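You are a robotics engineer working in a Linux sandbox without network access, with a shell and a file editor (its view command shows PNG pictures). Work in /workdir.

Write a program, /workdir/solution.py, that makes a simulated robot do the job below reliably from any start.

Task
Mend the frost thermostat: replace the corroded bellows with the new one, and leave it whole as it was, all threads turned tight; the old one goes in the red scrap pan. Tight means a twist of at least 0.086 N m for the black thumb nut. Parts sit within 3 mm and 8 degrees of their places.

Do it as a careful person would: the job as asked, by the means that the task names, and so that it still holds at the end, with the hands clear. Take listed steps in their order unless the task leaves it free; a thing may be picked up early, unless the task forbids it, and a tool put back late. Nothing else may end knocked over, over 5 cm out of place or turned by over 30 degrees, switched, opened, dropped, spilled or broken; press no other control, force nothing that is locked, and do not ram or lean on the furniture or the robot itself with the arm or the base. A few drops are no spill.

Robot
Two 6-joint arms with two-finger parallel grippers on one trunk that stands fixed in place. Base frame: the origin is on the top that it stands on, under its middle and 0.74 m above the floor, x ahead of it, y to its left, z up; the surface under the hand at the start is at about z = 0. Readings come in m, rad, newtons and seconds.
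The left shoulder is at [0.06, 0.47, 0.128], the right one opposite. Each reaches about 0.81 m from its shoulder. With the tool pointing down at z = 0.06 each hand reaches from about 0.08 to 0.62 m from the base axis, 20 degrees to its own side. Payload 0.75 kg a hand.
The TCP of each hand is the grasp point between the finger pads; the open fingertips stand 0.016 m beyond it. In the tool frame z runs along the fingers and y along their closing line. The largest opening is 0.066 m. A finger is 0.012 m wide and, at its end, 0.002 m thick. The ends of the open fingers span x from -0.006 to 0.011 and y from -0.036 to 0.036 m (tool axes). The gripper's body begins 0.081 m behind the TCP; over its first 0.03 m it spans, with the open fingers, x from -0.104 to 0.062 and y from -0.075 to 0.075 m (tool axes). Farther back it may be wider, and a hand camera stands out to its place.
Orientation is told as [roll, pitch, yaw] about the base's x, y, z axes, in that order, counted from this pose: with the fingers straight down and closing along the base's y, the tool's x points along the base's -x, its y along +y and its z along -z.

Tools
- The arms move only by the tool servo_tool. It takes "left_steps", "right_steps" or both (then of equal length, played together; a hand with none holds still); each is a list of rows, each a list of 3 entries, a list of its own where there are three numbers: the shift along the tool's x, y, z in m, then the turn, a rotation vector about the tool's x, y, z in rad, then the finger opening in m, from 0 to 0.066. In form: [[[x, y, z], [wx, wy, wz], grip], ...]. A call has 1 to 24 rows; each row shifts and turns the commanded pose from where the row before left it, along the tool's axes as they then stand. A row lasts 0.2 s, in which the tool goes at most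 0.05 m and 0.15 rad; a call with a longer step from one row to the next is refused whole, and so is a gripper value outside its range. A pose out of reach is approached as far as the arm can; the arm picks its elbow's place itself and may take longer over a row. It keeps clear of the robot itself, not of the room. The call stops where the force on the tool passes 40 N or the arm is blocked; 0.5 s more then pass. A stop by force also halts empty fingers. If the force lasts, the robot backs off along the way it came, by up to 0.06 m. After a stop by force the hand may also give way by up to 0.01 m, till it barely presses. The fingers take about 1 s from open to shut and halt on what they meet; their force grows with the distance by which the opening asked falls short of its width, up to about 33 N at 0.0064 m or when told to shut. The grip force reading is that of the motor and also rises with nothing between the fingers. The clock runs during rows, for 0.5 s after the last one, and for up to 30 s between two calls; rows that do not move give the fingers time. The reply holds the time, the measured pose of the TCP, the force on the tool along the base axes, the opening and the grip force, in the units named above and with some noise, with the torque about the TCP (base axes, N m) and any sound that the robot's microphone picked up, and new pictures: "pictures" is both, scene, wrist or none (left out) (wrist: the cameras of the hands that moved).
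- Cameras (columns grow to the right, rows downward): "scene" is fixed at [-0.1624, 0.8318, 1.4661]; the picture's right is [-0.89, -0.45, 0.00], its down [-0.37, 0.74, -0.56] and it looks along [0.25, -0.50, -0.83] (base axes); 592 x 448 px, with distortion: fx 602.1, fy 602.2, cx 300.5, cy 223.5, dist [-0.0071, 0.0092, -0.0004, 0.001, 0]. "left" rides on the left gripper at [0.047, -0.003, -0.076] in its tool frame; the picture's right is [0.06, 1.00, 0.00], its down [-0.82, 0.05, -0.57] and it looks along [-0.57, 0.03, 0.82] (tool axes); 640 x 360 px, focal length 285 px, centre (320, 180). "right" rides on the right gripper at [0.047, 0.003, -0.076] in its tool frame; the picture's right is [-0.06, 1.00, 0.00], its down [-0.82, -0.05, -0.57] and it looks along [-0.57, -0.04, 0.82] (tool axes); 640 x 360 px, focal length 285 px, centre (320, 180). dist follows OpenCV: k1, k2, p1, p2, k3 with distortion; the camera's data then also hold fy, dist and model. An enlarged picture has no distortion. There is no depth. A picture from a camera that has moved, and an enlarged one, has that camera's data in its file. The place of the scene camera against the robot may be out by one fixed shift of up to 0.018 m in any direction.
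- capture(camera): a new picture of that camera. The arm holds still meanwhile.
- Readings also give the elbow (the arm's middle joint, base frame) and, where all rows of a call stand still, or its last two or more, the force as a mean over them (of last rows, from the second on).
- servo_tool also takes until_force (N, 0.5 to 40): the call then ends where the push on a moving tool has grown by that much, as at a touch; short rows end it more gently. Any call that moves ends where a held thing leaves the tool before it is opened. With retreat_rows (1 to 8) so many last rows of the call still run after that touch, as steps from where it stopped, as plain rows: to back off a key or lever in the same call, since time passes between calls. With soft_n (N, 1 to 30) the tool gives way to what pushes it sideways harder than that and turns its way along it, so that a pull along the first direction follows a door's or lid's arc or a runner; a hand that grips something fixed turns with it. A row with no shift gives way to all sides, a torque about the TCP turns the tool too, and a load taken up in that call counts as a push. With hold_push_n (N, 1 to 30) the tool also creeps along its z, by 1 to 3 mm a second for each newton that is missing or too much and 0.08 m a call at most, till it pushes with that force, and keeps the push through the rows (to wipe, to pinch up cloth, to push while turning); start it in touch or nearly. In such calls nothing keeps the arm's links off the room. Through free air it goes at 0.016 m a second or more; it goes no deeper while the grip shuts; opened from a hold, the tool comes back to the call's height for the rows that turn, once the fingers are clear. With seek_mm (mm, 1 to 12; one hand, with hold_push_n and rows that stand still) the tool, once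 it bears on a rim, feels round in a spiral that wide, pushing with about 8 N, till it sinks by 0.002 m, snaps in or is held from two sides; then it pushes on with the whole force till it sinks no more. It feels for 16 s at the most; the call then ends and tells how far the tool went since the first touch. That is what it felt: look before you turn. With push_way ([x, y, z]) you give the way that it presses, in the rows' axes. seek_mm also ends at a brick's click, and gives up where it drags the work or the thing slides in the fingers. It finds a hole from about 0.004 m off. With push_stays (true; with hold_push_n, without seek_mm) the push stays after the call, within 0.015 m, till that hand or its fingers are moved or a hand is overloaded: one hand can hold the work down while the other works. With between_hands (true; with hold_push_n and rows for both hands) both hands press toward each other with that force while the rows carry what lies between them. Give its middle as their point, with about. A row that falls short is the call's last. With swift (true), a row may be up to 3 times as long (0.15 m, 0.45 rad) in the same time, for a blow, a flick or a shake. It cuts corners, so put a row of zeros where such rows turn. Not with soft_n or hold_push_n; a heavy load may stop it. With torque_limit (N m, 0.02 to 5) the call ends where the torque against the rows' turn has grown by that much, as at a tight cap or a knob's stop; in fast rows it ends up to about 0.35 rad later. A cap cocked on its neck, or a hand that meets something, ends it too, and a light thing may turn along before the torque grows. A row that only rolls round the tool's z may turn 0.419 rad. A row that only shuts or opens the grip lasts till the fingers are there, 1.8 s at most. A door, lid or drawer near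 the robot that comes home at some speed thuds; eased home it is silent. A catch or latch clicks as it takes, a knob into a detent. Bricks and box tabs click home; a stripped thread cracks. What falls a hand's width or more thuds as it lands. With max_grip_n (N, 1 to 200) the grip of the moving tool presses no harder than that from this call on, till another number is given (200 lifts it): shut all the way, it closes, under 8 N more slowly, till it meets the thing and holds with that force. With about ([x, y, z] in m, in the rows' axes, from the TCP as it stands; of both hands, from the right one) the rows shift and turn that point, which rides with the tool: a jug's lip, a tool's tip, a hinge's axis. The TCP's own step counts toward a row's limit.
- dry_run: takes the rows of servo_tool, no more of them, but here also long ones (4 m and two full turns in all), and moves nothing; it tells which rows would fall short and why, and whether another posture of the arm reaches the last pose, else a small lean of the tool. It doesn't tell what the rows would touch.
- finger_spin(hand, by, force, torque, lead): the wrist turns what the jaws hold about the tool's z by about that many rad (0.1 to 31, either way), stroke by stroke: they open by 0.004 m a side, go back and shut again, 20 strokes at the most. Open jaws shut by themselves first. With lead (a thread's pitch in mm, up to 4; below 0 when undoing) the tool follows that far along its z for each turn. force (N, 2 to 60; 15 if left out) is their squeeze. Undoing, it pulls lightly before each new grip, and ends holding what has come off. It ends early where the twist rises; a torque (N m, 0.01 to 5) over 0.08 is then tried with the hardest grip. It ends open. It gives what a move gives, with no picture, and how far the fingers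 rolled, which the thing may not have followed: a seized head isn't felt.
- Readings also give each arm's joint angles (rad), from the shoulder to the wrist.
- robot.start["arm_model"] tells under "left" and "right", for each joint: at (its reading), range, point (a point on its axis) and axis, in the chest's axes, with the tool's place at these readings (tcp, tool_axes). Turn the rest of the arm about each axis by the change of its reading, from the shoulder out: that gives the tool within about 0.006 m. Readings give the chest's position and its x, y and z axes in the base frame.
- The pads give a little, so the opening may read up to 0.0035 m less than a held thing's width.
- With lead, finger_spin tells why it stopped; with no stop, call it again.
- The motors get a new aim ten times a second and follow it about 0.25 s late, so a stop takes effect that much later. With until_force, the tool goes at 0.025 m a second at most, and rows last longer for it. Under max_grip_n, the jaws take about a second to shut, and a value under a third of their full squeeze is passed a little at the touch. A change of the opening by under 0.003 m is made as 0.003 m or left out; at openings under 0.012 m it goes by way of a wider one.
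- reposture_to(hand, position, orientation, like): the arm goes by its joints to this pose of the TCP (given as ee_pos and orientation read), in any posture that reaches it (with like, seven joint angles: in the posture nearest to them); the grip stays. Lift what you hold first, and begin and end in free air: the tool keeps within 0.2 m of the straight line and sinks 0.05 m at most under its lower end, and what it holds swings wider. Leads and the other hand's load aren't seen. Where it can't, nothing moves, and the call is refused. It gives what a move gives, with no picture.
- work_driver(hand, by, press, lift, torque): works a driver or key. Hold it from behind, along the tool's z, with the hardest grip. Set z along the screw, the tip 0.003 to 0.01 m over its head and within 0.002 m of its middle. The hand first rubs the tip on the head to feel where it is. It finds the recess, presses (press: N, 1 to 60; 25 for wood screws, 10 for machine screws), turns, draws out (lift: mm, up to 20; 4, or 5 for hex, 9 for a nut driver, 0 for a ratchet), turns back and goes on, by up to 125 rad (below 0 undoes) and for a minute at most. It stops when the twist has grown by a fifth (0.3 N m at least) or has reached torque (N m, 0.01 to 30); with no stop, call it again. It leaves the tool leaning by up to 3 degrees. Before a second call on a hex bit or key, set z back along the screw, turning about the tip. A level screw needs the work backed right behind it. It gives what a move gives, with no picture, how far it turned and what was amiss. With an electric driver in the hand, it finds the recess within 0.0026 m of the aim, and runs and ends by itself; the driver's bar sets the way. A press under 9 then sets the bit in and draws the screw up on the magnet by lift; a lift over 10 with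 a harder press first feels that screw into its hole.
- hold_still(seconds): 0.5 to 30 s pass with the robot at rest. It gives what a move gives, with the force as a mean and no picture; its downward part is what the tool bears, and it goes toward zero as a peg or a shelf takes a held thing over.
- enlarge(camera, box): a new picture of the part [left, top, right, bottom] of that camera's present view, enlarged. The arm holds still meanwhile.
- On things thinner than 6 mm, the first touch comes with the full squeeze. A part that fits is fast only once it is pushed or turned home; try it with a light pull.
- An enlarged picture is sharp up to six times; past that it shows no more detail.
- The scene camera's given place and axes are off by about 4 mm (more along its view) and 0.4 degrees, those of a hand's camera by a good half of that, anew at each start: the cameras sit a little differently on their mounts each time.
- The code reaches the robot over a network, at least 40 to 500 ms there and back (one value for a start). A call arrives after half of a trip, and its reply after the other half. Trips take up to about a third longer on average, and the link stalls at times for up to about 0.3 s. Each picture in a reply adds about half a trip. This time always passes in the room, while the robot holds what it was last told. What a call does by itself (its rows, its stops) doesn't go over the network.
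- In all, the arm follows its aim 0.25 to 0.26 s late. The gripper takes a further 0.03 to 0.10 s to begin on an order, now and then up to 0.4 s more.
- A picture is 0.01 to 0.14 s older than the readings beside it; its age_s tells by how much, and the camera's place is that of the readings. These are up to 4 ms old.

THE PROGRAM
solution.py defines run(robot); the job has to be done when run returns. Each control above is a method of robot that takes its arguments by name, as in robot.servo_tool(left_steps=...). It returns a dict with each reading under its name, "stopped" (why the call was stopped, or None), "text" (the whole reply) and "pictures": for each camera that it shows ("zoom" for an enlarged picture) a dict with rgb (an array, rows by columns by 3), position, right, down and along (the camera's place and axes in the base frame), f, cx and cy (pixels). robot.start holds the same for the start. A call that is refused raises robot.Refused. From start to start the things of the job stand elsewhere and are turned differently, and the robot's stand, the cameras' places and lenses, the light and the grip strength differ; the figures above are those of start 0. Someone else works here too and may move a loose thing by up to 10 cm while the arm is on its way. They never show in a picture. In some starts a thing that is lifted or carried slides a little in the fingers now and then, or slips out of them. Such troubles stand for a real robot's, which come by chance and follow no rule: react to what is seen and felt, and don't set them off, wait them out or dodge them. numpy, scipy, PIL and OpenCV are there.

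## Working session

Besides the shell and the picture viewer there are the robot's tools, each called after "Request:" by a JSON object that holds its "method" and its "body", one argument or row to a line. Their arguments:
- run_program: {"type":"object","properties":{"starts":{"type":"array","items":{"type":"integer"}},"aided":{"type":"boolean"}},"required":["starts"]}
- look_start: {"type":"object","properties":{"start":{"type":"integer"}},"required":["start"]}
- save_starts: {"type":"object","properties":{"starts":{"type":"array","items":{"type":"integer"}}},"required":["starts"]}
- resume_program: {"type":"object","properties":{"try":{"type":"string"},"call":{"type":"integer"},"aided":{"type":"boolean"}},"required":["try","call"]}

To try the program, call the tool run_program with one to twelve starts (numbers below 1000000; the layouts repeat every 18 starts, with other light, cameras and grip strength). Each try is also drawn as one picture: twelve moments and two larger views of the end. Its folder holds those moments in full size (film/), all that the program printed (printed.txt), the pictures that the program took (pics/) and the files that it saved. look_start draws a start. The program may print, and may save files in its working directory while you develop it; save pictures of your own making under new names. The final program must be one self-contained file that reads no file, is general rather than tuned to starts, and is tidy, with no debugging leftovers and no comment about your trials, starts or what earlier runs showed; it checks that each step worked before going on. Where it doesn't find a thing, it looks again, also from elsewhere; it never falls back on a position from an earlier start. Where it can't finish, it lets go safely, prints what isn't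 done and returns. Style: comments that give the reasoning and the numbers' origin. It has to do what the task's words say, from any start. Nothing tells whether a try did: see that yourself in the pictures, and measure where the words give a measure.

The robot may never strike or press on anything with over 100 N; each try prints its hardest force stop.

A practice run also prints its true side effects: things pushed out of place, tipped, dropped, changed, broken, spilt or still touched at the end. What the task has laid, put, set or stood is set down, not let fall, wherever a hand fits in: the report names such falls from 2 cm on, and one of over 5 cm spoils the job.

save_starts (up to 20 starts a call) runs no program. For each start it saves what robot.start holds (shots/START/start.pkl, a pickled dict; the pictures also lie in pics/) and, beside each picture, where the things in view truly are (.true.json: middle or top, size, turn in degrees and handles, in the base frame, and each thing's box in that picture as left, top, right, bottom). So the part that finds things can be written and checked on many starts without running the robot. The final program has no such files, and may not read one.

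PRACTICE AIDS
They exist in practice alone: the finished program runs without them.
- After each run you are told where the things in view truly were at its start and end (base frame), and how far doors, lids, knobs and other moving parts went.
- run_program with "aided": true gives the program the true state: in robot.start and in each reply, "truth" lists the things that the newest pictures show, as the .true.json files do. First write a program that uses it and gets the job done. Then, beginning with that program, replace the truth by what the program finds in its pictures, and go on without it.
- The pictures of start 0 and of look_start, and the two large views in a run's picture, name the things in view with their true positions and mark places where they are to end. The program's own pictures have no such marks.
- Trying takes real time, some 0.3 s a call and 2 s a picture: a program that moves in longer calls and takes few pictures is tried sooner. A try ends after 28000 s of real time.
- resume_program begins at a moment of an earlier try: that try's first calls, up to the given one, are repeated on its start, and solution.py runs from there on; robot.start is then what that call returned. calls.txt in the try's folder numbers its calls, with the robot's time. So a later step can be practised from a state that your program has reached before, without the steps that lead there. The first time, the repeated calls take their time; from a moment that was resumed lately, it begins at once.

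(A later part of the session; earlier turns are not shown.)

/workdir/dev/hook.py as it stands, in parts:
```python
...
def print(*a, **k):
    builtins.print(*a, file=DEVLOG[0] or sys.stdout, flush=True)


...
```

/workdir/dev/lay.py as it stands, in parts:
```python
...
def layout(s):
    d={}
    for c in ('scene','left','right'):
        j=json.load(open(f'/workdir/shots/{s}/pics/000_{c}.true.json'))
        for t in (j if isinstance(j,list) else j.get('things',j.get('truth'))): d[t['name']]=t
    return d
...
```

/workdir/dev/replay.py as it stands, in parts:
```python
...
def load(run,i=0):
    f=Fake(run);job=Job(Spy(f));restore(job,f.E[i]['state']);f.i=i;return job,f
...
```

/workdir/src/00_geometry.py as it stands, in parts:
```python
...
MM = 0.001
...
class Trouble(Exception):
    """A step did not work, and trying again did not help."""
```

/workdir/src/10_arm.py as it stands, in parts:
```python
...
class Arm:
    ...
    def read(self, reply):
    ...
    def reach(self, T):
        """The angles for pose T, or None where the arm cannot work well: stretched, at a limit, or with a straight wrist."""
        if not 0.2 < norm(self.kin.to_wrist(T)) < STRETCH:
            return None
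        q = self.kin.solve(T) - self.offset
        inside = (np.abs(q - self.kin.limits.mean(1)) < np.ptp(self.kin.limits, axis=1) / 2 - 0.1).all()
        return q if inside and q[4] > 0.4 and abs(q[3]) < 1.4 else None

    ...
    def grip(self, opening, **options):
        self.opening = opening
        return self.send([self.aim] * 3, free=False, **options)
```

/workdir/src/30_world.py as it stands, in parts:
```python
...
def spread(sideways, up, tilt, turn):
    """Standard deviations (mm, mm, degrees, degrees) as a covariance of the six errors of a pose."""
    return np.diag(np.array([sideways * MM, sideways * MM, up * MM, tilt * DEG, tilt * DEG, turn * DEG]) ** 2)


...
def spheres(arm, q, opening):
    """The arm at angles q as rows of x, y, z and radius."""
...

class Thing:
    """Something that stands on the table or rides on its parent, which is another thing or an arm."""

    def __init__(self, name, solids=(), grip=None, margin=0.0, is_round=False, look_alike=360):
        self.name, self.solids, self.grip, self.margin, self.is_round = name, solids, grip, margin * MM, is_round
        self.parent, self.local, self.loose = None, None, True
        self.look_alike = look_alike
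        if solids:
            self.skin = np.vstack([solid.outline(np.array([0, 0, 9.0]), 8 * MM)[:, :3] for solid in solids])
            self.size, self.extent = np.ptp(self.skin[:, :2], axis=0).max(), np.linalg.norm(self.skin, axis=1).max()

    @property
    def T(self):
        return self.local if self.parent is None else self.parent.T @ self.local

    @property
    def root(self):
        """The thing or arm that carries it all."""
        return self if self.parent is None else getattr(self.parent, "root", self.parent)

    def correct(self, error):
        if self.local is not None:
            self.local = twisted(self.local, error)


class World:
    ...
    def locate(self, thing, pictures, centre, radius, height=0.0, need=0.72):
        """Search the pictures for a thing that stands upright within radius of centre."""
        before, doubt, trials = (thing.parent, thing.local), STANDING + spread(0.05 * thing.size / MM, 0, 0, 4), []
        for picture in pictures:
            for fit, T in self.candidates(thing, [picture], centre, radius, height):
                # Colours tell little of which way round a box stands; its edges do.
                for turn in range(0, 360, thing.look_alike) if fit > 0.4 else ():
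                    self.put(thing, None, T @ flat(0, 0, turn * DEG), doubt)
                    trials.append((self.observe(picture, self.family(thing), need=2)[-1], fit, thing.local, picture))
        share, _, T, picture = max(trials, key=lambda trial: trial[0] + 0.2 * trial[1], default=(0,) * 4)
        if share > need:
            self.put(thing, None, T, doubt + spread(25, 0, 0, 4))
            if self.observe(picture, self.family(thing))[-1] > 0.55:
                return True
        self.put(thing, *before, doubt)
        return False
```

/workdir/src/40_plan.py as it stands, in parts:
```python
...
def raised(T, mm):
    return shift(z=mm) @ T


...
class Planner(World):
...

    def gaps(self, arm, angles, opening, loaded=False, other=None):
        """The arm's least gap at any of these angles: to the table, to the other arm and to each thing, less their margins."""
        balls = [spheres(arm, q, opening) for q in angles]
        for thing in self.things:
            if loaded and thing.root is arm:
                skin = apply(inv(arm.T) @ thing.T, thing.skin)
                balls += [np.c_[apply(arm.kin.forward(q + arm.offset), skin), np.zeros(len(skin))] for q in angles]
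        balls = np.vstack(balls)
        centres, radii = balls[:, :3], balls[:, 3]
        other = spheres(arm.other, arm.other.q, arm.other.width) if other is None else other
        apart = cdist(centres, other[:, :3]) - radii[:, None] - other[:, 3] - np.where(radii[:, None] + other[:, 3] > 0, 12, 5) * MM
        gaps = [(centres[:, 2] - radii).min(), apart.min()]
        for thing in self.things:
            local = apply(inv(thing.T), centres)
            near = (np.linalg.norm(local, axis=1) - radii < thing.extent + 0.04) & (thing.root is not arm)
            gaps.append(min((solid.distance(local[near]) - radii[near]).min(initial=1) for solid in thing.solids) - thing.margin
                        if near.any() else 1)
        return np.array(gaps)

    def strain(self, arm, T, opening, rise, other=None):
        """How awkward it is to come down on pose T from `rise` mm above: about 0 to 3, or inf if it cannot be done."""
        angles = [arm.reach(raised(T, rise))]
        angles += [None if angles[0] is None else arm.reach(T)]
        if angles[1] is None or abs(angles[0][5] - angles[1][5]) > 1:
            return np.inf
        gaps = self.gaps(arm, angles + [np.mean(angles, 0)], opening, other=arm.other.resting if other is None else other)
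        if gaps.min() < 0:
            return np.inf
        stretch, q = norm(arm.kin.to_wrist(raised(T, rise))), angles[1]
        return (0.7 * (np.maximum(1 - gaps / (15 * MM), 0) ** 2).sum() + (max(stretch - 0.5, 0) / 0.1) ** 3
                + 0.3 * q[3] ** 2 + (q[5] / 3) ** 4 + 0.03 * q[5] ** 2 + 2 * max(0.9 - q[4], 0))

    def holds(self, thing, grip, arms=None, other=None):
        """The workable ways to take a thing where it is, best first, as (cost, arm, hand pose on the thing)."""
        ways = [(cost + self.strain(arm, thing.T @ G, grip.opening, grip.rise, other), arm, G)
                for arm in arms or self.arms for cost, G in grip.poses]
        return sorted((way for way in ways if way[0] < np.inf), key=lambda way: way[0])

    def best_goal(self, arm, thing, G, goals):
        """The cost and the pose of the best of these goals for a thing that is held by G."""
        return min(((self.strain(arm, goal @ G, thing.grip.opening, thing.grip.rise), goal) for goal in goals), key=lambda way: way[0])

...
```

```bash
cd /workdir; cat src/50_skills.py src/60_job.py; cat dev/hook.py dev/mk.sh
```

```text
# ---------------------------------------------------------------- looking, taking and putting

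class Lost(Exception):
    """A thing is not where it was thought to be."""

    def __init__(self, thing):
        self.thing = thing


class Worker(Planner):
    def load(self, arm):
        return next((thing for thing in self.all_things if thing.parent is arm), None)

    def check_hold(self, arm):
        thing = self.load(arm)
        if thing and arm.width < thing.grip.width - 4 * MM:
            self.put(thing, None, flat(*thing.T[:2, 3], yaw_of(thing.T)), STANDING + spread(20, 0, 0, 20))
            raise Lost(thing)

    def travel(self, arm, angles, opening=None):
        if angles is None:
            raise Trouble("the %s arm cannot reach that far" % arm.name)
        arm.opening = arm.opening if opening is None else opening
        for _ in range(3):
            stopped = arm.stride(*self.route(arm, angles), speed=0.12)
            self.check_hold(arm)
            if not stopped and np.abs(arm.q - angles).max() < 3 * DEG:
                return
        raise Trouble("the %s arm is held up on its way" % arm.name)

    def retire(self, arm):
        if np.abs(arm.q - arm.rest).max() > 4 * DEG:
            self.travel(arm, arm.rest)

    def rise(self, arm, mm, speed=0.03):
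        arm.stride(arm.angles_for(raised(arm.T, mm)), speed=speed, dwell=2)
        self.check_hold(arm)

    def look(self, arm, thing, zoom_on=None):
        """Look at a thing with all that it is part of, and at what the hand holds."""
        picture, root, load = self.picture(arm.camera, zoom_on), thing.root, self.load(arm)
        for other in self.things:
            if other.parent is None and other.loose:
                self.loosen(other, spread(0.3, 0, 0, 0.3))
        if load:
            self.loosen(load, spread(0.3, 0.3, 0.7, 0.7))
            self.confirm(picture, load, spread(2.5, 2.5, 5, 5))
        if root is not arm and not self.confirm(picture, root, spread(5, 0, 0, 5)):
            raise Lost(root)
        for other in self.things:
            if other.parent is None and other is not root and other.loose and zoom_on is None:
                self.observe(picture, self.family(other), 0.65)
        return picture

    def confirm(self, picture, thing, slack):
        """Is the thing where it was thought to be, or within slack of that?"""
        if self.observe(picture, self.family(thing))[-1] > 0.55:
            return True
        self.loosen(thing, slack)
        return self.observe(picture, self.family(thing))[-1] > 0.55

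    def search(self, thing, centre, radius):
        """Look for a thing from where the cameras are, and then from other places."""
        def cameras():
            yield from [self.scene] + [arm.camera for arm in self.arms]
            for ring in (0, 0.5 * radius):
                for bearing in np.arange(0, 2 * np.pi, np.pi / 3) if ring else (0,):
                    point = np.r_[centre + ring * np.array([np.cos(bearing), np.sin(bearing)]), 0]
                    views = [(cost, arm, T) for arm in self.arms if not self.load(arm) for cost, T in self.viewpoints(arm, point, 0.3)[:1]]
                    if views:
                        _, arm, T = min(views, key=lambda view: view[0])
                        self.retire(arm.other)
                        self.travel(arm, arm.reach(T), OPEN)
                        yield arm.camera
        for camera in cameras():
            if self.locate(thing, [self.picture(camera)], centre, radius):
                return
        raise Trouble("the %s is not to be found" % thing.name)

    def hover(self, arm, thing, G, grip):
        """Bring the open hand over the place where it will hold a thing."""
        self.travel(arm, arm.reach(raised(thing.T @ G, grip.rise)), grip.opening)
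        for _ in range(3):
            self.look(arm, thing)
            off = gap(arm.T, raised(thing.T @ G, grip.rise))
            if norm(off[:2]) < 2 * MM:
                return
            arm.stride(arm.angles_for(raised(thing.T @ G, grip.rise)))
            if norm(off[:2]) < 8 * MM and norm(off[3:]) < 3 * DEG:
                return

    def reach_round(self, arm, thing, G, grip):
        self.hover(arm, thing, G, grip)
        arm.stride(arm.angles_for(raised(thing.T @ G, 2)), speed=0.04)
        arm.settle(thing.T @ G, 0.8, 3, free=False)

    def shut_on(self, arm, thing, grip):
        arm.grip(0, max_grip_n=grip.force)
        self.loosen(thing.root, spread(1, 0, 0, 1))
        if abs(arm.width - grip.width) > 3 * MM:
            arm.grip(grip.opening)
            self.rise(arm, grip.rise)
            raise Lost(thing.root)

    def take(self, arm, thing):
        """From now on the thing rides with the hand; the fingers have centred it between them."""
        held = inv(arm.T) @ thing.T
        held[1, 3] = 0
        self.put(thing, arm, held, spread(1, 1, 1.5, 1.5))

    def pick(self, arm, thing, G):
        self.retire(arm.other)
        self.reach_round(arm, thing, G, thing.grip)
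        self.shut_on(arm, thing, thing.grip)
        self.take(arm, thing)
        self.rise(arm, 20 if thing.parent is None else thing.grip.rise)

    def sink(self, arm, goal, start, deepest, step=2.0):
        """Lower the held thing from start mm above a goal until it is borne. Returns how many mm above the goal that is."""
        G = inv(self.load(arm).local)
        for height in np.arange(start, deepest - 0.1, -step):
            arm.nudge(raised(goal @ G, height), free=False)
            self.check_hold(arm)
            above = (self.load(arm).T - goal)[2, 3] / MM
            if above - height > 2.5:
                break
        return above

    def let_go(self, arm, parent, local, doubt):
        thing = self.load(arm)
        arm.grip(thing.grip.opening)
        self.put(thing, parent, local, doubt)
        self.rise(arm, thing.grip.rise, 0.05)

    def set_down(self, arm, goal):
        """Stand the held thing on the table or in a tray."""
        thing = self.load(arm)
        self.travel(arm, arm.reach(raised(goal @ inv(thing.local), 25)))
        self.look(arm, thing)
        arm.stride(arm.angles_for(raised(goal @ inv(thing.local), 5)), speed=0.04)
        self.sink(arm, goal, 1, -12, 2.5)
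        self.let_go(arm, None, flat(*thing.T[:2, 3], yaw_of(thing.T), goal[2, 3]), STANDING + spread(3, 0, 0, 2))
        self.look(arm, thing)

    def turns(self, thing, goal):
        return [goal @ flat(0, 0, turn * DEG) for turn in (range(0, 360, 30) if thing.is_round else (0,))]

    def parking(self, arm, thing, G, near):
        """A free spot close by where this hand can put the thing down."""
        best, tried = (np.inf, None), 0
        for spot in self.free_spots(thing, near):
            if norm(arm.kin.to_wrist(raised(spot @ G, thing.grip.rise))) < STRETCH:
                cost, goal = self.best_goal(arm, thing, G, self.turns(thing, spot)[::3])
                cost += norm(spot[:2, 3] - near) / 0.04
                best, tried = min(best, (cost, goal), key=lambda way: way[0]), tried + (best[0] < np.inf)
                if tried > 40:
                    break
        if best[0] == np.inf:
            raise Trouble("there is no room to put down the %s" % thing.name)
        return best[1]

    def park(self, arm, near):
        thing = self.load(arm)
        self.set_down(arm, self.parking(arm, thing, inv(thing.local), near))


# ---------------------------------------------------------------- the job

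ALONG = (0, 180)
SPINDLE_GRIP = Grip(4.6, 27.5, 25, 200)


class Job(Worker):
    def __init__(self, robot):
        self.plate = Thing("thermostat", PLATE, look_alike=180)
        self.old = Thing("corroded bellows", OLD_BELLOWS, Grip(36.8, 7, 45, 15), is_round=True)
        self.new = Thing("new bellows", NEW_BELLOWS, self.old.grip, is_round=True)
        self.bridge = Thing("bridge", BRIDGE, Grip(23.2, 8.5, 35, 200, (90, 270), (0, 12, 24, -12)))
        self.nuts = [Thing("thumb nut", NUT, Grip(14.6, 1.0, 30, 200, tilts=(0,), pad=0), is_round=True) for _ in STUDS]
        self.cover = Thing("cover", COVER, Grip(55.3, 25, 62, 25, ALONG, (0, 15, 30, 45, -15, -30), (0, -22, 22, -42, 42)))
        self.knob = Thing("knob", KNOB, Grip(31, 5, 30, 25, tilts=(0, 12, 24, 36, 46, -12, -24)), is_round=True)
        self.tray, self.pan = Thing("spares tray", SPARES_TRAY, margin=2, look_alike=90), Thing("scrap pan", SCRAP_PAN, margin=2, look_alike=90)
        self.leaflet, card = Thing("leaflet", PROP, margin=15), Thing("card", CARD, margin=15)
        foot, post = Thing("post's foot", POST_FOOT, margin=10), Thing("post", POST, margin=10)
        self.homes = {self.old: shift(AXIS, 0, 11), self.new: shift(AXIS, 0, 11), self.bridge: shift(AXIS, 0, 33),
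                      self.cover: shift(0, 0, 10), self.knob: shift(AXIS, 0, 58)}
        self.homes.update({nut: shift(x, 0, 41) for nut, x in zip(self.nuts, STUDS)})
        super().__init__(robot, [self.plate, *self.homes, self.tray, self.pan, self.leaflet, card, foot, post])
        for part, home in self.homes.items():
            self.put(part, self.plate, home, FITTED)
        self.put(self.new, self.tray, shift(z=TRAY_FLOOR), STANDING + spread(4, 0, 0, 0))
        self.put(card, self.leaflet, CARD_PLACE, RIGID)
        self.put(foot, None, np.eye(4), RIGID)
        self.put(post, foot, POST_PLACE, RIGID)
        foot.loose = False

    @property
    def middle(self):
        return self.plate.T[:2, 3]

    def survey(self):
        for arm in self.arms:
            # Back along its own length the arm meets nothing, wherever the things stand.
            arm.stride(np.r_[arm.q[0], arm.rest[1:5], arm.q[5]], arm.rest, speed=0.15)
        scene, evidence = self.picture(self.scene), 0
        for station in range(len(self.arms[0].lookouts)):
            for arm in self.arms if station else ():
                arm.stride(arm.lookouts[station])
            pictures = [scene] + [self.picture(arm.camera) for arm in self.arms]
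            for thing in (self.plate, self.tray, self.pan):
                if thing.local is not None or self.locate(thing, pictures[station > 0:], np.array([0.15, 0]), 0.55):
                    for picture in pictures[station > 0:]:
                        self.observe(picture, self.family(thing), 0.72)
            evidence = self.find_leaflet(pictures, evidence)
            if all(thing.local is not None for thing in (self.plate, self.tray, self.pan)):
                return

    def find_leaflet(self, pictures, evidence):
        def faces_robot(places):
            return np.cos(np.arctan2(places[:, 1], places[:, 0] - 0.1) - places[:, 2] - np.pi / 2) > 0.6

        fit, T = self.candidates(self.leaflet, pictures, np.array([0.15, 0]), 0.7, allowed=faces_robot)[0]
        print("leaflet", fit)  # DEV
        if fit > max(evidence, 0.4):
            self.put(self.leaflet, None, T, STANDING + spread(15, 0, 0, 3))
            for picture in pictures:
                self.observe(picture, self.family(self.leaflet))
        return max(fit, evidence)

    def steps(self):
        return [("find the things", self.survey)]


def run(robot):
    job = Job(robot)
    for what, step in job.steps():
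        step()


# ================================================================ DEV HOOKS
import pickle, time, sys, traceback
np.set_printoptions(precision=2, suppress=True, linewidth=200)
import builtins
DEVLOG = [None]


def print(*a, **k):
    builtins.print(*a, file=DEVLOG[0] or sys.stdout, flush=True)


TRUE_NAMES = {"thermostat": "thermostat wall plate", "cover": "vented cover", "knob": "temperature knob", "bridge": "switch bridge"}


class Spy:
    def __init__(self, robot):
        self.robot, self.start, self.Refused, self.n, self.truth, self.t = robot, robot.start, robot.Refused, 0, [], 0

    def __getattr__(self, name):
        def call(**kw):
            r = getattr(self.robot, name)(**kw)
            self.n += 1
            self.t = r.get("t", self.t)
            if r.get("truth"): self.truth = r["truth"]
            if r.get("pictures"): self.last = r
            if r.get("stopped") or "heard" in r["text"] or name in ("reposture_to", "finger_spin"):
                print("   [%d]" % self.n, name, r.get("stopped"), "|", " | ".join(l for l in r["text"].split("\n") if not l.startswith(("left_", "right_", "chest", "t:")))[:400])
            return r
        return call


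def state_of(job):
    ix = lambda n: None if n is None else job.nodes.index(n)
    return dict(P=job.P.copy(), nodes=[{k: getattr(n, k) for k in ("aim", "ease", "ease_doubt", "offset", "opening", "seen_at", "q", "width")} if n in job.arms
                                       else (ix(n.parent), n.local) for n in job.nodes], notes=getattr(job, "notes", {}))


def restore(job, d):
    job.P = d["P"].copy(); job.notes = d["notes"]
    for n, s in zip(job.nodes, d["nodes"]):
        if n in job.arms: n.__dict__.update(s)
        else: n.parent, n.local = None if s[0] is None else job.nodes[s[0]], s[1]


def mark(job, name):
    print("MARK", name, "call", job.robot.n, "t", job.robot.t)
    pickle.dump(dict(state_of(job), call=job.robot.n), open("state_%s.pkl" % name, "wb"))


def true_of(job, thing):
    name = TRUE_NAMES.get(thing.name, thing.name)
    c = [t for t in job.robot.truth if "centre" in t and (t["name"].endswith(name) or name == "thumb nut" and "nut" in t["name"])]
    return min(c, key=lambda t: norm(np.array(t["centre"][:2]) - thing.T[:2, 3])) if c else None


def tl(job):
    print("   truth", [(t["name"].split()[-1], [round(c * 1000) for c in t["centre"]], t["yaw"], t.get("tilt")) for t in job.robot.truth if t["name"] not in ("leaflet", "scrap pan", "red scrap pan", "spares tray")])


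_picture, _observe, _COUNT = World.picture, World.observe, [0]


def picture_(self, camera, zoom_on=None):
    p = _picture(self, camera, zoom_on)
    _COUNT[0] += 1
    p.number = _COUNT[0]
    p.canvas = cv2.resize(p.rgb, None, fx=1.5, fy=1.5, interpolation=cv2.INTER_CUBIC)[..., ::-1].copy()
    cv2.drawContours(p.canvas, cv2.findContours(cv2.resize(p.hidden, None, fx=1.5, fy=1.5), cv2.RETR_LIST, cv2.CHAIN_APPROX_SIMPLE)[0], -1, (255, 128, 0), 1)
    p.path = "v_%03d_%s.jpg" % (p.number, camera.name)
    cv2.imwrite(p.path, p.canvas)
    data = dict(list(self.robot.last["pictures"].values())[0]); data["rgb"] = cv2.imencode(".png", data["rgb"])[1]
    with open("log.pkl", "ab") as f:
        pickle.dump(dict(number=p.number, call=self.robot.n, camera=camera.name, data=data, state=state_of(self), truth=self.robot.truth, zoom=zoom_on is not None), f)
    return p


def observe_(self, picture, group, need=0.55):
    before = inv(picture.camera.T) @ group[0].T
    picture.last = None
    shares = _observe(self, picture, group, need)
    if need < 1 and picture.last is not None:
        thing, ok = group[0], shares[-1] >= need
        t = true_of(self, thing)
        d = inv(before) @ inv(picture.camera.T) @ thing.T
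        e = "" if t is None else "err %s %.1f" % ((thing.T[:2, 3] - t["centre"][:2]) * 1000, wrap(yaw_of(thing.T) - t["yaw"] * DEG) / DEG)
        arm = picture.camera.parent
        if ok or need < 0.6:
            print("  p%d c%d %s %s%s %s n=%d d=%s %s %s %s" % (picture.number, self.robot.n, picture.camera.name[0], thing.name, "" if ok else " FAIL", shares, len(picture.last[1]),
                  d[:3, 3] * 1000, rotvec(d[:3, :3]) / DEG, e, "" if arm is None else arm.offset / DEG))
            at = np.vstack([f[1] for f in picture.last[0]])
            for a, w in zip(at, picture.last[2]):
                cv2.circle(picture.canvas, tuple(int(v) for v in ((a + .5) * 1.5 - .5) * 16), 12, (0, 0, 255) if not ok else (255, 0, 255) if w > .45 else (0, 200, 255), -1, cv2.LINE_AA, 4)
            cv2.imwrite(picture.path, picture.canvas)
    return shares


World.picture, World.observe = picture_, observe_


def begin(robot, resume=None):
    spy = Spy(robot)
    if resume is None:
        return Job(spy)
    run_dir, name = resume
    d = pickle.load(open("/workdir/runs/%s/state_%s.pkl" % (run_dir, name), "rb"))
    spy.start = pickle.load(open("/workdir/runs/%s/start.pkl" % run_dir, "rb"))
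    job = Job(spy)
    restore(job, d)
    spy.n = d["call"]
    r = spy.hold_still(seconds=0.5)
    for arm in job.arms: arm.read(r)
    return job


def run(robot):
    DEVLOG[0] = open("dev.txt", "w")
    job = begin(robot, RESUME)
    pickle.dump(job.robot.start, open("start.pkl", "wb"))
    t0 = time.time()
    steps = job.steps()
    try:
        for i, (what, step) in enumerate(steps):
            if FIRST <= i < LAST:
                mark(job, str(i)); print("STEP", i, what, "real %.0f" % (time.time() - t0))
                step()
        mark(job, str(min(LAST, len(steps))))
        extra(job)
    except Exception:
        print(traceback.format_exc()); builtins.print("EXC", traceback.format_exc().strip().split("\n")[-1])
    print("END calls", job.robot.n, "pictures", _COUNT[0], "real %.0f" % (time.time() - t0))


RESUME, FIRST, LAST = None, 0, 99


def extra(job):
    pass
# usage: sh dev/mk.sh [extra file]   (dev build with hooks)
cd /workdir; cat src/*.py dev/hook.py $1 > solution.py; python3 -m py_compile solution.py
```

View /workdir/start0/pics/000_scene.png

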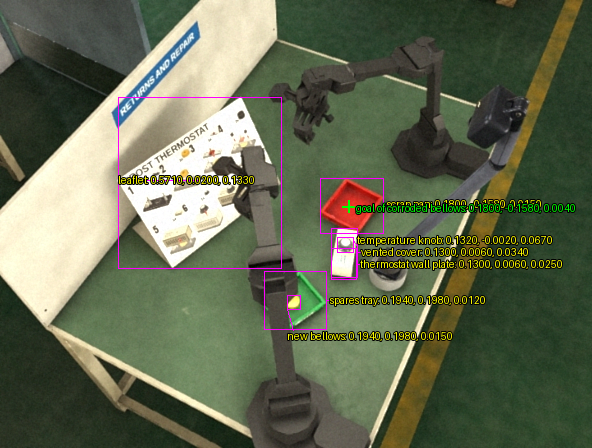

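```bash
cd /workdir; ls runs; cat dev/lay.py dev/replay.py dev/sv.py dev/lib.py; python3 -c "
import sys; sys.path.insert(0,'dev')
from lay import layout
for s in range(18):
    print(s, layout(s))
" | cut -c1-600
```

```text
002_start1
003_start16
004_start16
005_start13
005_start16
006_start16
007_start13
008_start13
009_start13
010_start13
011_start13
012_start13
013_start13
014_start13
015_start13
016_start13
016_start31
016_start49
017_start13
017_start31
018_start13
018_start19
019_start13
020_start13
020_start31
020_start49
021_start13
022_start13
023_start13
024_start13
025_start13
026_start13
027_start13
028_start13
029_start13
031_start0
031_start1
031_start2
031_start3
031_start4
031_start5
031_start6
031_start7
031_start8
032_start36
032_start37
032_start38
032_start39
032_start40
032_start41
032_start42
032_start43
032_start44
032_start45
032_start46
032_start47
033_start48
033_start49
033_start50
033_start51
033_start52
033_start53
import json,os,sys,glob
def layout(s):
    d={}
    for c in ('scene','left','right'):
        j=json.load(open(f'/workdir/shots/{s}/pics/000_{c}.true.json'))
        for t in (j if isinstance(j,list) else j.get('things',j.get('truth'))): d[t['name']]=t
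    return d
if __name__=='__main__':
  for s in sorted((int(os.path.basename(p)) for p in glob.glob('/workdir/shots/*')),key=lambda s:(s%18,s)):
    try:d=layout(s)
    except Exception as e: print(s,e);continue
    f=lambda n:('%4d %4d %4d'%(d[n]['centre'][0]*1000,d[n]['centre'][1]*1000,d[n]['yaw']) if n in d else ' '*14)
    print('%3d'%s,'| th',f('vented cover'),'| kn',f('temperature knob'),'| tray',f('spares tray'),'| nb',f('new bellows'),'| pan',f('scrap pan'),'| leaf',f('leaflet'),d.get('leaflet',{}).get('size'))
import pickle,sys,os,glob
sys.path.insert(0,'/workdir/dev');from lay import layout
exec(open('/workdir/solution.py').read())
def entries(run):
    out=[]
    with open(f'/workdir/runs/{run}/log.pkl','rb') as f:
        while True:
            try: e=pickle.load(f)
            except EOFError: return out
            e['data']['rgb']=cv2.imdecode(e['data']['rgb'],cv2.IMREAD_UNCHANGED);out.append(e)
class Fake:
    Refused=Exception
    def __init__(s,run): s.start=pickle.load(open(f'/workdir/runs/{run}/start.pkl','rb'));s.E=entries(run);s.i=0
    def capture(s,camera,**k):
        e=s.E[s.i];s.i+=1;return dict(pictures={camera:e['data'],'zoom':e['data']},text='',truth=e['truth'])
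    enlarge=capture
def load(run,i=0):
    f=Fake(run);job=Job(Spy(f));restore(job,f.E[i]['state']);f.i=i;return job,f
def cam(job,name): return job.scene if name=='scene' else [a.camera for a in job.arms if a.name==name][0]
os.makedirs('/tmp/rp',exist_ok=True);os.chdir('/tmp/rp')
exec(open('/workdir/dev/replay.py').read())
for run in sys.argv[1:]:
    run=os.path.basename(run);s=int(run.split('start')[1]);job,f=load(run);d=layout(s%18);DEVLOG[0]=open('/tmp/rp/dev%d.txt'%s,'w')
    if s%18!=10: d.update(layout(s%18+18))
    else: d['spares tray']=dict(centre=[-.006,.287],yaw=-57)
    def stride(*a,**k):
        for i,arm in enumerate(job.arms): st=f.E[f.i]['state']['nodes'][i];arm.q,arm.width=st['q'],st['width']
    for a in job.arms: a.stride=stride
    t=time.time()
    try: job.survey()
    except IndexError: pass
    out='%3d %2d'%(s,f.i)
    for th,n,per in ((job.plate,'vented cover',360),(job.tray,'spares tray',180),(job.pan,'scrap pan',180),(job.leaflet,'leaflet',360)):
        if th.local is None: out+=' | %-14s'%'none';continue
        T=th.T
        if n in d: Tt=flat(*d[n]['centre'][:2],d[n]['yaw']*DEG)@shift(y=-30 if n=='leaflet' else 0);out+=' | %4.0f %4.0f %4.0f'%(*(T-Tt)[:2,3]*1000,wrap(yaw_of(T)-yaw_of(Tt),per*DEG)/DEG)
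        else: out+=' |*%4.0f %4.0f %4.0f'%(*T[:2,3]*1000,yaw_of(T)/DEG)
    builtins.print(out,'%.0fs'%(time.time()-t),[l.split()[1][:4] for l in open('/tmp/rp/dev%d.txt'%s) if l.startswith('leaflet')])
import pickle,sys,os,glob,json,time
for f in ('00_geometry','10_arm','20_vision','25_parts'): exec(open(f'/workdir/src/{f}.py').read())
np.set_printoptions(precision=2,suppress=True,linewidth=200)
def nominal_cam(name):
    s=1 if name=='left' else -1;a=35*DEG
    return pose(rot([0,0,-s*0.06])@np.c_[[0,1,0],[-np.cos(a),0,-np.sin(a)],[-np.sin(a),0,np.cos(a)]],(0.047,-s*0.003,-0.076))
def hidefingers(p,name,w):
    for sg in (-1,1):
        P=np.array([[x,sg*(w*500+y),z] for x,y,z in [(11,-1,19),(-5,-1,19),(11,4,19),(-5,4,19),(26,-1,-40),(-18,-1,-40),(26,60,-40),(-22,-1,-75),(-22,80,-75)]])*MM
        p.hide(apply(inv(nominal_cam(name)),P))
def overlay(p,shapes,count,sc=2):
    im=cv2.resize(p.rgb,None,fx=sc,fy=sc,interpolation=cv2.INTER_CUBIC)
    for i in range(count):
        P,at,n,c=p.edges(shapes,i)
        for a,cc in zip(at,c): cv2.circle(im,tuple(np.round(((a+.5)*sc-.5)*16).astype(int)),7*sc,(255,0,255) if norm(cc)>.2 else (0,200,255),-1,cv2.LINE_AA,4)
    return im[...,::-1].copy()
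def sheet(ims,cols,path='/tmp/m.png',size=None):
    size=size or ims[0].shape[1::-1];ims=[cv2.resize(i,size,interpolation=cv2.INTER_AREA) for i in ims]
    while len(ims)%cols: ims.append(ims[0]*0)
    cv2.imwrite(path,np.vstack([np.hstack(ims[i:i+cols]) for i in range(0,len(ims),cols)]))
0 {'thermostat wall plate': {'name': 'thermostat wall plate', 'centre': [0.13, 0.006, 0.025], 'size': [0.124, 0.056, 0.049], 'yaw': -73.0, 'tilt': 0, 'foot_top_z': [0.0, 0.049]}, 'new bellows': {'name': 'new bellows', 'centre': [0.194, 0.198, 0.015], 'size': [0.038, 0.038, 0.021], 'yaw': -117.0, 'tilt': 0, 'foot_top_z': [0.004, 0.025]}, 'vented cover': {'name': 'vented cover', 'centre': [0.13, 0.006, 0.034], 'size': [0.124, 0.056, 0.047], 'yaw': -73.0, 'tilt': 0, 'foot_top_z': [0.01, 0.057]}, 'temperature knob': {'name': 'temperature knob', 'centre': [0.132, -0.002, 0.067], 'size': [0.044, 0.0
1 {'thermostat wall plate': {'name': 'thermostat wall plate', 'centre': [0.259, -0.13, 0.025], 'size': [0.124, 0.056, 0.049], 'yaw': -57.0, 'tilt': 0, 'foot_top_z': [0.0, 0.049]}, 'new bellows': {'name': 'new bellows', 'centre': [0.159, 0.094, 0.015], 'size': [0.038, 0.038, 0.021], 'yaw': -69.0, 'tilt': 0, 'foot_top_z': [0.004, 0.025]}, 'vented cover': {'name': 'vented cover', 'centre': [0.259, -0.13, 0.034], 'size': [0.124, 0.056, 0.047], 'yaw': -57.0, 'tilt': 0, 'foot_top_z': [0.01, 0.057], 'box': [615, 0, 640, 3]}, 'temperature knob': {'name': 'temperature knob', 'centre': [0.263, -0.136, 0
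2 {'thermostat wall plate': {'name': 'thermostat wall plate', 'centre': [0.369, 0.053, 0.025], 'size': [0.124, 0.056, 0.049], 'yaw': -54.0, 'tilt': 0, 'foot_top_z': [0.0, 0.049], 'box': [431, 0, 525, 108]}, 'new bellows': {'name': 'new bellows', 'centre': [0.159, 0.23, 0.015], 'size': [0.038, 0.038, 0.021], 'yaw': -121.0, 'tilt': 0, 'foot_top_z': [0.004, 0.025]}, 'vented cover': {'name': 'vented cover', 'centre': [0.369, 0.053, 0.034], 'size': [0.124, 0.056, 0.047], 'yaw': -54.0, 'tilt': 0, 'foot_top_z': [0.01, 0.057], 'box': [433, 0, 618, 126]}, 'temperature knob': {'name': 'temperature knob'
3 {'thermostat wall plate': {'name': 'thermostat wall plate', 'centre': [0.317, 0.005, 0.025], 'size': [0.124, 0.056, 0.049], 'yaw': -64.0, 'tilt': 0, 'foot_top_z': [0.0, 0.049], 'box': [485, 0, 503, 56]}, 'new bellows': {'name': 'new bellows', 'centre': [0.353, 0.205, 0.015], 'size': [0.038, 0.038, 0.021], 'yaw': -57.0, 'tilt': 0, 'foot_top_z': [0.004, 0.025]}, 'vented cover': {'name': 'vented cover', 'centre': [0.317, 0.005, 0.034], 'size': [0.124, 0.056, 0.047], 'yaw': -64.0, 'tilt': 0, 'foot_top_z': [0.01, 0.057], 'box': [490, 0, 640, 66]}, 'temperature knob': {'name': 'temperature knob', 
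4 {'thermostat wall plate': {'name': 'thermostat wall plate', 'centre': [0.346, 0.098, 0.025], 'size': [0.124, 0.056, 0.049], 'yaw': -144.0, 'tilt': 0, 'foot_top_z': [0.0, 0.049], 'box': [442, 0, 492, 115]}, 'new bellows': {'name': 'new bellows', 'centre': [0.152, 0.178, 0.015], 'size': [0.038, 0.038, 0.021], 'yaw': -85.0, 'tilt': 0, 'foot_top_z': [0.004, 0.025]}, 'vented cover': {'name': 'vented cover', 'centre': [0.346, 0.098, 0.034], 'size': [0.124, 0.056, 0.047], 'yaw': -144.0, 'tilt': 0, 'foot_top_z': [0.01, 0.057], 'box': [446, 0, 588, 135]}, 'temperature knob': {'name': 'temperature kno
5 {'thermostat wall plate': {'name': 'thermostat wall plate', 'centre': [0.334, -0.006, 0.025], 'size': [0.124, 0.056, 0.049], 'yaw': -96.0, 'tilt': 0, 'foot_top_z': [0.0, 0.049], 'box': [494, 0, 514, 42]}, 'new bellows': {'name': 'new bellows', 'centre': [0.274, 0.172, 0.015], 'size': [0.038, 0.038, 0.021], 'yaw': -91.0, 'tilt': 0, 'foot_top_z': [0.004, 0.025]}, 'vented cover': {'name': 'vented cover', 'centre': [0.334, -0.006, 0.034], 'size': [0.124, 0.056, 0.047], 'yaw': -96.0, 'tilt': 0, 'foot_top_z': [0.01, 0.057], 'box': [498, 0, 640, 59]}, 'temperature knob': {'name': 'temperature knob'
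6 {'thermostat wall plate': {'name': 'thermostat wall plate', 'centre': [0.177, -0.027, 0.025], 'size': [0.124, 0.056, 0.049], 'yaw': 50.0, 'tilt': 0, 'foot_top_z': [0.0, 0.049]}, 'new bellows': {'name': 'new bellows', 'centre': [0.116, -0.241, 0.015], 'size': [0.038, 0.038, 0.021], 'yaw': 99.0, 'tilt': 0, 'foot_top_z': [0.004, 0.025]}, 'vented cover': {'name': 'vented cover', 'centre': [0.177, -0.027, 0.034], 'size': [0.124, 0.056, 0.047], 'yaw': 50.0, 'tilt': 0, 'foot_top_z': [0.01, 0.057]}, 'temperature knob': {'name': 'temperature knob', 'centre': [0.182, -0.021, 0.067], 'size': [0.044, 0.
7 {'thermostat wall plate': {'name': 'thermostat wall plate', 'centre': [0.341, -0.087, 0.025], 'size': [0.124, 0.056, 0.049], 'yaw': -46.0, 'tilt': 0, 'foot_top_z': [0.0, 0.049], 'box': [417, 0, 461, 78]}, 'new bellows': {'name': 'new bellows', 'centre': [0.198, 0.044, 0.015], 'size': [0.038, 0.038, 0.021], 'yaw': -96.0, 'tilt': 0, 'foot_top_z': [0.004, 0.025]}, 'vented cover': {'name': 'vented cover', 'centre': [0.341, -0.087, 0.034], 'size': [0.124, 0.056, 0.047], 'yaw': -46.0, 'tilt': 0, 'foot_top_z': [0.01, 0.057], 'box': [418, 0, 586, 97]}, 'temperature knob': {'name': 'temperature knob'
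8 {'thermostat wall plate': {'name': 'thermostat wall plate', 'centre': [0.387, -0.002, 0.025], 'size': [0.124, 0.056, 0.049], 'yaw': -109.0, 'tilt': 0, 'foot_top_z': [0.0, 0.049], 'box': [430, 45, 572, 100]}, 'new bellows': {'name': 'new bellows', 'centre': [0.203, 0.208, 0.015], 'size': [0.038, 0.038, 0.021], 'yaw': -76.0, 'tilt': 0, 'foot_top_z': [0.004, 0.025]}, 'vented cover': {'name': 'vented cover', 'centre': [0.387, -0.002, 0.034], 'size': [0.124, 0.056, 0.047], 'yaw': -109.0, 'tilt': 0, 'foot_top_z': [0.01, 0.057], 'box': [431, 47, 608, 152]}, 'temperature knob': {'name': 'temperature
9 {'thermostat wall plate': {'name': 'thermostat wall plate', 'centre': [0.125, -0.053, 0.025], 'size': [0.124, 0.056, 0.049], 'yaw': 77.0, 'tilt': 0, 'foot_top_z': [0.0, 0.049]}, 'new bellows': {'name': 'new bellows', 'centre': [0.107, -0.276, 0.015], 'size': [0.038, 0.038, 0.021], 'yaw': 69.0, 'tilt': 0, 'foot_top_z': [0.004, 0.025]}, 'vented cover': {'name': 'vented cover', 'centre': [0.125, -0.053, 0.034], 'size': [0.124, 0.056, 0.047], 'yaw': 77.0, 'tilt': 0, 'foot_top_z': [0.01, 0.057]}, 'temperature knob': {'name': 'temperature knob', 'centre': [0.127, -0.045, 0.067], 'size': [0.044, 0.
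10 {'thermostat wall plate': {'name': 'thermostat wall plate', 'centre': [0.093, 0.049, 0.025], 'size': [0.124, 0.056, 0.049], 'yaw': -87.0, 'tilt': 0, 'foot_top_z': [0.0, 0.049]}, 'new bellows': {'name': 'new bellows', 'centre': [-0.006, 0.287, 0.015], 'size': [0.038, 0.038, 0.021], 'yaw': -57.0, 'tilt': 0, 'foot_top_z': [0.004, 0.025]}, 'vented cover': {'name': 'vented cover', 'centre': [0.093, 0.049, 0.034], 'size': [0.124, 0.056, 0.047], 'yaw': -87.0, 'tilt': 0, 'foot_top_z': [0.01, 0.057]}, 'temperature knob': {'name': 'temperature knob', 'centre': [0.093, 0.042, 0.067], 'size': [0.044, 0
11 {'thermostat wall plate': {'name': 'thermostat wall plate', 'centre': [0.303, -0.076, 0.025], 'size': [0.124, 0.056, 0.049], 'yaw': -116.0, 'tilt': 0, 'foot_top_z': [0.0, 0.049], 'box': [620, 0, 639, 8]}, 'new bellows': {'name': 'new bellows', 'centre': [0.255, 0.163, 0.015], 'size': [0.038, 0.038, 0.021], 'yaw': -92.0, 'tilt': 0, 'foot_top_z': [0.004, 0.025]}, 'vented cover': {'name': 'vented cover', 'centre': [0.303, -0.076, 0.034], 'size': [0.124, 0.056, 0.047], 'yaw': -116.0, 'tilt': 0, 'foot_top_z': [0.01, 0.057], 'box': [626, 0, 640, 8]}, 'temperature knob': {'name': 'temperature knob
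12 {'thermostat wall plate': {'name': 'thermostat wall plate', 'centre': [0.176, 0.023, 0.025], 'size': [0.124, 0.056, 0.049], 'yaw': -116.0, 'tilt': 0, 'foot_top_z': [0.0, 0.049]}, 'new bellows': {'name': 'new bellows', 'centre': [0.068, 0.279, 0.015], 'size': [0.038, 0.038, 0.021], 'yaw': -67.0, 'tilt': 0, 'foot_top_z': [0.004, 0.025]}, 'vented cover': {'name': 'vented cover', 'centre': [0.176, 0.023, 0.034], 'size': [0.124, 0.056, 0.047], 'yaw': -116.0, 'tilt': 0, 'foot_top_z': [0.01, 0.057]}, 'temperature knob': {'name': 'temperature knob', 'centre': [0.173, 0.016, 0.067], 'size': [0.044, 
13 {'thermostat wall plate': {'name': 'thermostat wall plate', 'centre': [0.26, -0.099, 0.025], 'size': [0.124, 0.056, 0.049], 'yaw': -76.0, 'tilt': 0, 'foot_top_z': [0.0, 0.049]}, 'new bellows': {'name': 'new bellows', 'centre': [0.159, 0.18, 0.015], 'size': [0.038, 0.038, 0.021], 'yaw': -76.0, 'tilt': 0, 'foot_top_z': [0.004, 0.025]}, 'vented cover': {'name': 'vented cover', 'centre': [0.26, -0.099, 0.034], 'size': [0.124, 0.056, 0.047], 'yaw': -76.0, 'tilt': 0, 'foot_top_z': [0.01, 0.057]}, 'temperature knob': {'name': 'temperature knob', 'centre': [0.262, -0.107, 0.067], 'size': [0.044, 0.
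14 {'thermostat wall plate': {'name': 'thermostat wall plate', 'centre': [0.287, 0.075, 0.025], 'size': [0.124, 0.056, 0.049], 'yaw': -112.0, 'tilt': 0, 'foot_top_z': [0.0, 0.049], 'box': [512, 0, 614, 60]}, 'new bellows': {'name': 'new bellows', 'centre': [0.076, 0.241, 0.015], 'size': [0.038, 0.038, 0.021], 'yaw': -69.0, 'tilt': 0, 'foot_top_z': [0.004, 0.025]}, 'vented cover': {'name': 'vented cover', 'centre': [0.287, 0.075, 0.034], 'size': [0.124, 0.056, 0.047], 'yaw': -112.0, 'tilt': 0, 'foot_top_z': [0.01, 0.057], 'box': [517, 0, 640, 68]}, 'temperature knob': {'name': 'temperature knob
15 {'thermostat wall plate': {'name': 'thermostat wall plate', 'centre': [0.244, -0.035, 0.025], 'size': [0.124, 0.056, 0.049], 'yaw': -137.0, 'tilt': 0, 'foot_top_z': [0.0, 0.049]}, 'new bellows': {'name': 'new bellows', 'centre': [0.19, 0.2, 0.015], 'size': [0.038, 0.038, 0.021], 'yaw': -105.0, 'tilt': 0, 'foot_top_z': [0.004, 0.025]}, 'vented cover': {'name': 'vented cover', 'centre': [0.244, -0.035, 0.034], 'size': [0.124, 0.056, 0.047], 'yaw': -137.0, 'tilt': 0, 'foot_top_z': [0.01, 0.057]}, 'temperature knob': {'name': 'temperature knob', 'centre': [0.238, -0.041, 0.067], 'size': [0.044,
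16 {'thermostat wall plate': {'name': 'thermostat wall plate', 'centre': [0.289, -0.1, 0.025], 'size': [0.124, 0.056, 0.049], 'yaw': -85.0, 'tilt': 0, 'foot_top_z': [0.0, 0.049]}, 'new bellows': {'name': 'new bellows', 'centre': [0.422, 0.217, 0.015], 'size': [0.038, 0.038, 0.021], 'yaw': -54.0, 'tilt': 0, 'foot_top_z': [0.004, 0.025]}, 'vented cover': {'name': 'vented cover', 'centre': [0.289, -0.1, 0.034], 'size': [0.124, 0.056, 0.047], 'yaw': -85.0, 'tilt': 0, 'foot_top_z': [0.01, 0.057], 'box': [538, 0, 590, 3]}, 'temperature knob': {'name': 'temperature knob', 'centre': [0.289, -0.108, 0.
17 {'thermostat wall plate': {'name': 'thermostat wall plate', 'centre': [0.137, -0.024, 0.025], 'size': [0.124, 0.056, 0.049], 'yaw': 168.0, 'tilt': 0, 'foot_top_z': [0.0, 0.049]}, 'vented cover': {'name': 'vented cover', 'centre': [0.137, -0.024, 0.034], 'size': [0.124, 0.056, 0.047], 'yaw': 168.0, 'tilt': 0, 'foot_top_z': [0.01, 0.057]}, 'temperature knob': {'name': 'temperature knob', 'centre': [0.129, -0.022, 0.067], 'size': [0.044, 0.044, 0.019], 'yaw': 168.0, 'tilt': 0, 'foot_top_z': [0.058, 0.077]}, 'red scrap pan': {'name': 'red scrap pan', 'top': [0.06, 0.17, 0.004], 'size': [0.128, 
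```

```bash
cd /workdir; python3 - <<'E'
import re
def sub(path, a, b, n=1):
    s=open(path).read(); assert s.count(a)>=1, (path,a); open(path,'w').write(s.replace(a,b) if n==0 else s.replace(a,b,n))
# ---- world
sub('src/30_world.py','''class Thing:
''','''def apart(balls, others):
    """The least gap between two arms' spheres, less a margin; the fingers are better known than the rest."""
    radii = balls[:, 3:] + others[:, 3]
    return (cdist(balls[:, :3], others[:, :3]) - radii - np.where(radii > 0, 12, 5) * MM).min()


class Thing:
''')
sub('src/30_world.py','''STANDING + spread(0.05 * thing.size / MM, 0, 0, 4), []''','''STANDING + spread(0.05 * thing.size / MM, height / MM, 0, 4), []''')
# ---- plan
sub('src/40_plan.py','''        other = spheres(arm.other, arm.other.q, arm.other.width) if other is None else other
        apart = cdist(centres, other[:, :3]) - radii[:, None] - other[:, 3] - np.where(radii[:, None] + other[:, 3] > 0, 12, 5) * MM
        gaps = [(centres[:, 2] - radii).min(), apart.min()]
''','''        other = arm.other.resting if planning and arm.other.opening > 0 else spheres(arm.other, arm.other.q, arm.other.width)
        gaps = [(centres[:, 2] - radii).min(), apart(balls, other)]
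''')
sub('src/40_plan.py','''loaded=False, other=None):
        """The arm's least gap at any of these angles: to the table, to the other arm and to each thing, less their margins."""''','''loaded=False, planning=False):
        """The arm's least gap at any of these angles: to the table, to the other arm and to each thing, less their margins.

        A plan may count on the other arm going to rest first, unless that holds something.
        """''')
sub('src/40_plan.py','''def strain(self, arm, T, opening, rise, other=None):''','''def strain(self, arm, T, opening, rise):''')
sub('src/40_plan.py',''', opening, other=arm.other.resting if other is None else other)''',''', opening, planning=True)''')
sub('src/40_plan.py','''def holds(self, thing, grip, arms=None, other=None):''','''def holds(self, thing, grip, arms=None):''')
sub('src/40_plan.py','''grip.opening, grip.rise, other), arm, G)''','''grip.opening, grip.rise), arm, G)''')
sub('src/40_plan.py','''    def best_goal(''','''    def two_holds(self, lower, upper, grip):
        """The best way to hold the lower thing with one hand and then bring the other down on the upper: arm and both poses."""
        best = (np.inf,)
        for arm in self.arms:
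            seconds = [(cost, G, np.vstack([spheres(second, second.reach(raised(upper.T @ G, mm)), grip.opening) for mm in (0, grip.rise)]))
                       for cost, second, G in self.holds(upper, grip, [arm.other])]
            for first_cost, _, H in self.holds(lower, lower.grip, [arm]):
                first = spheres(arm, arm.reach(lower.T @ H), lower.grip.width)
                for cost, G, balls in seconds:
                    room = apart(balls, first) if first_cost + cost < best[0] else 0
                    if room > 0:
                        best = min(best, (first_cost + cost + 3 * max(1 - room / (12 * MM), 0) ** 2, arm, H, G), key=lambda way: way[0])
        if best[0] == np.inf:
            raise Trouble("the two hands cannot both get at the %s" % lower.root.name)
        return best[1:]

    def roll_range(self, arm, T, opening):
        """The longest clear stretch of the last joint's angles with the hand upright at T, as its two ends."""
        q = arm.reach(T)
        best, run = [], []
        for roll in np.linspace(*(arm.kin.limits[5] + [0.2, -0.2]), 35) if q is not None else ():
            run = run + [roll] if self.gaps(arm, [np.r_[q[:5], roll]], opening, planning=True).min() >= 0 else []
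            best = max(best, run, key=len)
        return (best[0], best[-1]) if best else (0.0, 0.0)

    def best_goal(''')
E
python3 - <<'E'
import pickle,numpy as np
d=pickle.load(open('/workdir/shots/0/start.pkl','rb'))
print(d['arm_model']['left']['range'], d['arm_model']['left']['axis'])
E
sed -n 1,40p dev/e18.py dev/e19.py | cut -c1-260 | head -70
```

```text
[[-3.05433, 3.05433], [-1.81514, 1.22173], [0.0, 0.0], [0.03491, 3.10669], [-3.05433, 3.05433], [-1.8326, 2.19911], [-3.05433, 3.05433]] [[0.0, 0.0, -1.0], [0.8063, 0.5916, 0.0], [0.0, 0.0, 0.0], [0.8063, 0.5916, 0.0], [-0.5861, 0.7988, -0.1357], [0.8063, 0.5915, -0.0008], [0.0084, -0.01, 0.9999]]
NEW=[cyl('brass',0,0,19,2,19)]
def run(robot):
    A,_=resume(robot,13,'026_start13/state_bellowsup.pkl');a,b=A
    TP=flat(.272,-.145,-67*DEG)
    setdown(a,.24,-.32,10,-67,hi=85);r=snap(a,'pan');print(truth(r)['corroded bellows'])
    a.opening=.066
    for yaw,z in ((0,80),(50,70),(90,60),(140,70)):
        a.settle(over(TP,8,0,z,yaw),1.5,2);TP,r=see(a,PLATE);snap(a,'sz',[160,20,480,200])
    a.settle(pose(FINGERS_DOWN,(.25,-.33,.2)),3,1)
    P=flat(.159,.18,0,.004)
    b.settle(over(P,0,0,110,-76),3,2);snap(b,'n');b.settle(over(P,0,0,70,-76),2,2)
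    P,r=see(b,NEW,'new bellows',sig=(.006,.03),ranges=(20,10,4,2),off=shift(0,0,4));snap(b,'nz',[160,20,480,200]);print(b.offset/DEG)
    b.opening=.054;b.settle(over(P,0,0,35,0),1,3);P,r=see(b,NEW,'new bellows',off=shift(0,0,4));snap(b,'nz',[160,20,480,200])
    b.settle(over(P,0,0,8,0),.7,3,speed=.03);b.grip(0,max_grip_n=15);print(b.w);snap(b,'nh')
    setdown(b,.2,.035,8,-76,hi=85);r=snap(b,'put');print(truth(r)['new bellows']);snap(b,'nz',[160,20,480,200])
    b.settle(pose(FINGERS_DOWN,(.25,.3,.2)),3,1)
    mark(A,'handed')
def run(robot):
    A,_=resume(robot,13,'027_start13/state_handed.pkl');a,b=A
    TP=flat(.272,-.145,-67*DEG)
    P=flat(.202,.032,-67*DEG)
    a.opening=.054;a.settle(over(P,0,0,110,0),3,2);a.settle(over(P,0,0,50,0),1,2)
    P,r=see(a,NEW,'new bellows',sig=(.004,.02),ranges=(14,8,4,2));P=flat(*P[:2,3],-67*DEG)
    a.settle(over(P,0,0,30,0),1,3);see(a,NEW,'new bellows');a.settle(over(P,0,0,7,0),.7,3,speed=.03);a.grip(0,max_grip_n=15);print(a.w)
    H=held(a,NEW,P);up(a,80);H=held(a,NEW,a.T@H)
    G=TP@shift(8,0,11)
    a.settle(shift(0,0,70)@G@inv(H),2,2);a.settle(shift(0,0,20)@G@inv(H),1,2);TP,r=see2(a,PLATE,[(NEW,H)]);G=TP@shift(8,0,11)
    a.settle(shift(0,0,9)@G@inv(H),.5,4);TP,r=see2(a,PLATE,[(NEW,H)],TP=TP);a.settle(shift(0,0,7)@G@inv(H),.5,4)
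    sink(a,G,H,5,-6);a.push([0,0,-4]);print((inv(G)@a.T@H)[:3,3]*1000)
    a.grip(.054);up(a,40);TP,r=see(a,PLATE);tell(r);print(truth(r)['new bellows']);up(a,50)
    mark(A,'seated')
    PB=flat(.185,-.051,-66*DEG)@shift(-8,0,-33)
    a.opening=.042;a.settle(over(PB,8,0,140,90),2,2);a.settle(over(PB,8,0,85,90),1,2);PB,r=see(a,BRIDGE,'switch bridge',off=shift(-8,0,-33),sig=(.004,.02),ranges=(14,8,4,2))
    a.settle(over(PB,8,0,62,90),.7,3);PB,r=see(a,BRIDGE,'switch bridge',off=shift(-8,0,-33));a.settle(over(PB,8,0,43,90),.7,3,speed=.03);a.grip(0,max_grip_n=25);print(a.w)
    H=held(a,BRIDGE,PB);up(a,80);H=held(a,BRIDGE,a.T@H);snap(a,'bz',[160,20,480,200])
    a.settle(shift(0,0,60)@TP@inv(H),2,2);a.settle(shift(0,0,25)@TP@inv(H),1,2);M=PLATE+[cyl('brass',8,0,19,15,30)];TP,r=see2(a,M,[(BRIDGE,H)])
    a.settle(shift(0,0,19)@TP@inv(H),.5,4);see2(a,M,[(BRIDGE,H)],TP=TP);a.settle(shift(0,0,18)@TP@inv(H),.5,4);snap(a,'bz',[160,20,480,200])
    mark(A,'overstuds',extra=(TP,H))
    sink(a,TP,H,16,-6);r=snap(a,'bz',[160,20,480,200]);tell(r)
    mark(A,'onstuds',extra=(TP,H))
```

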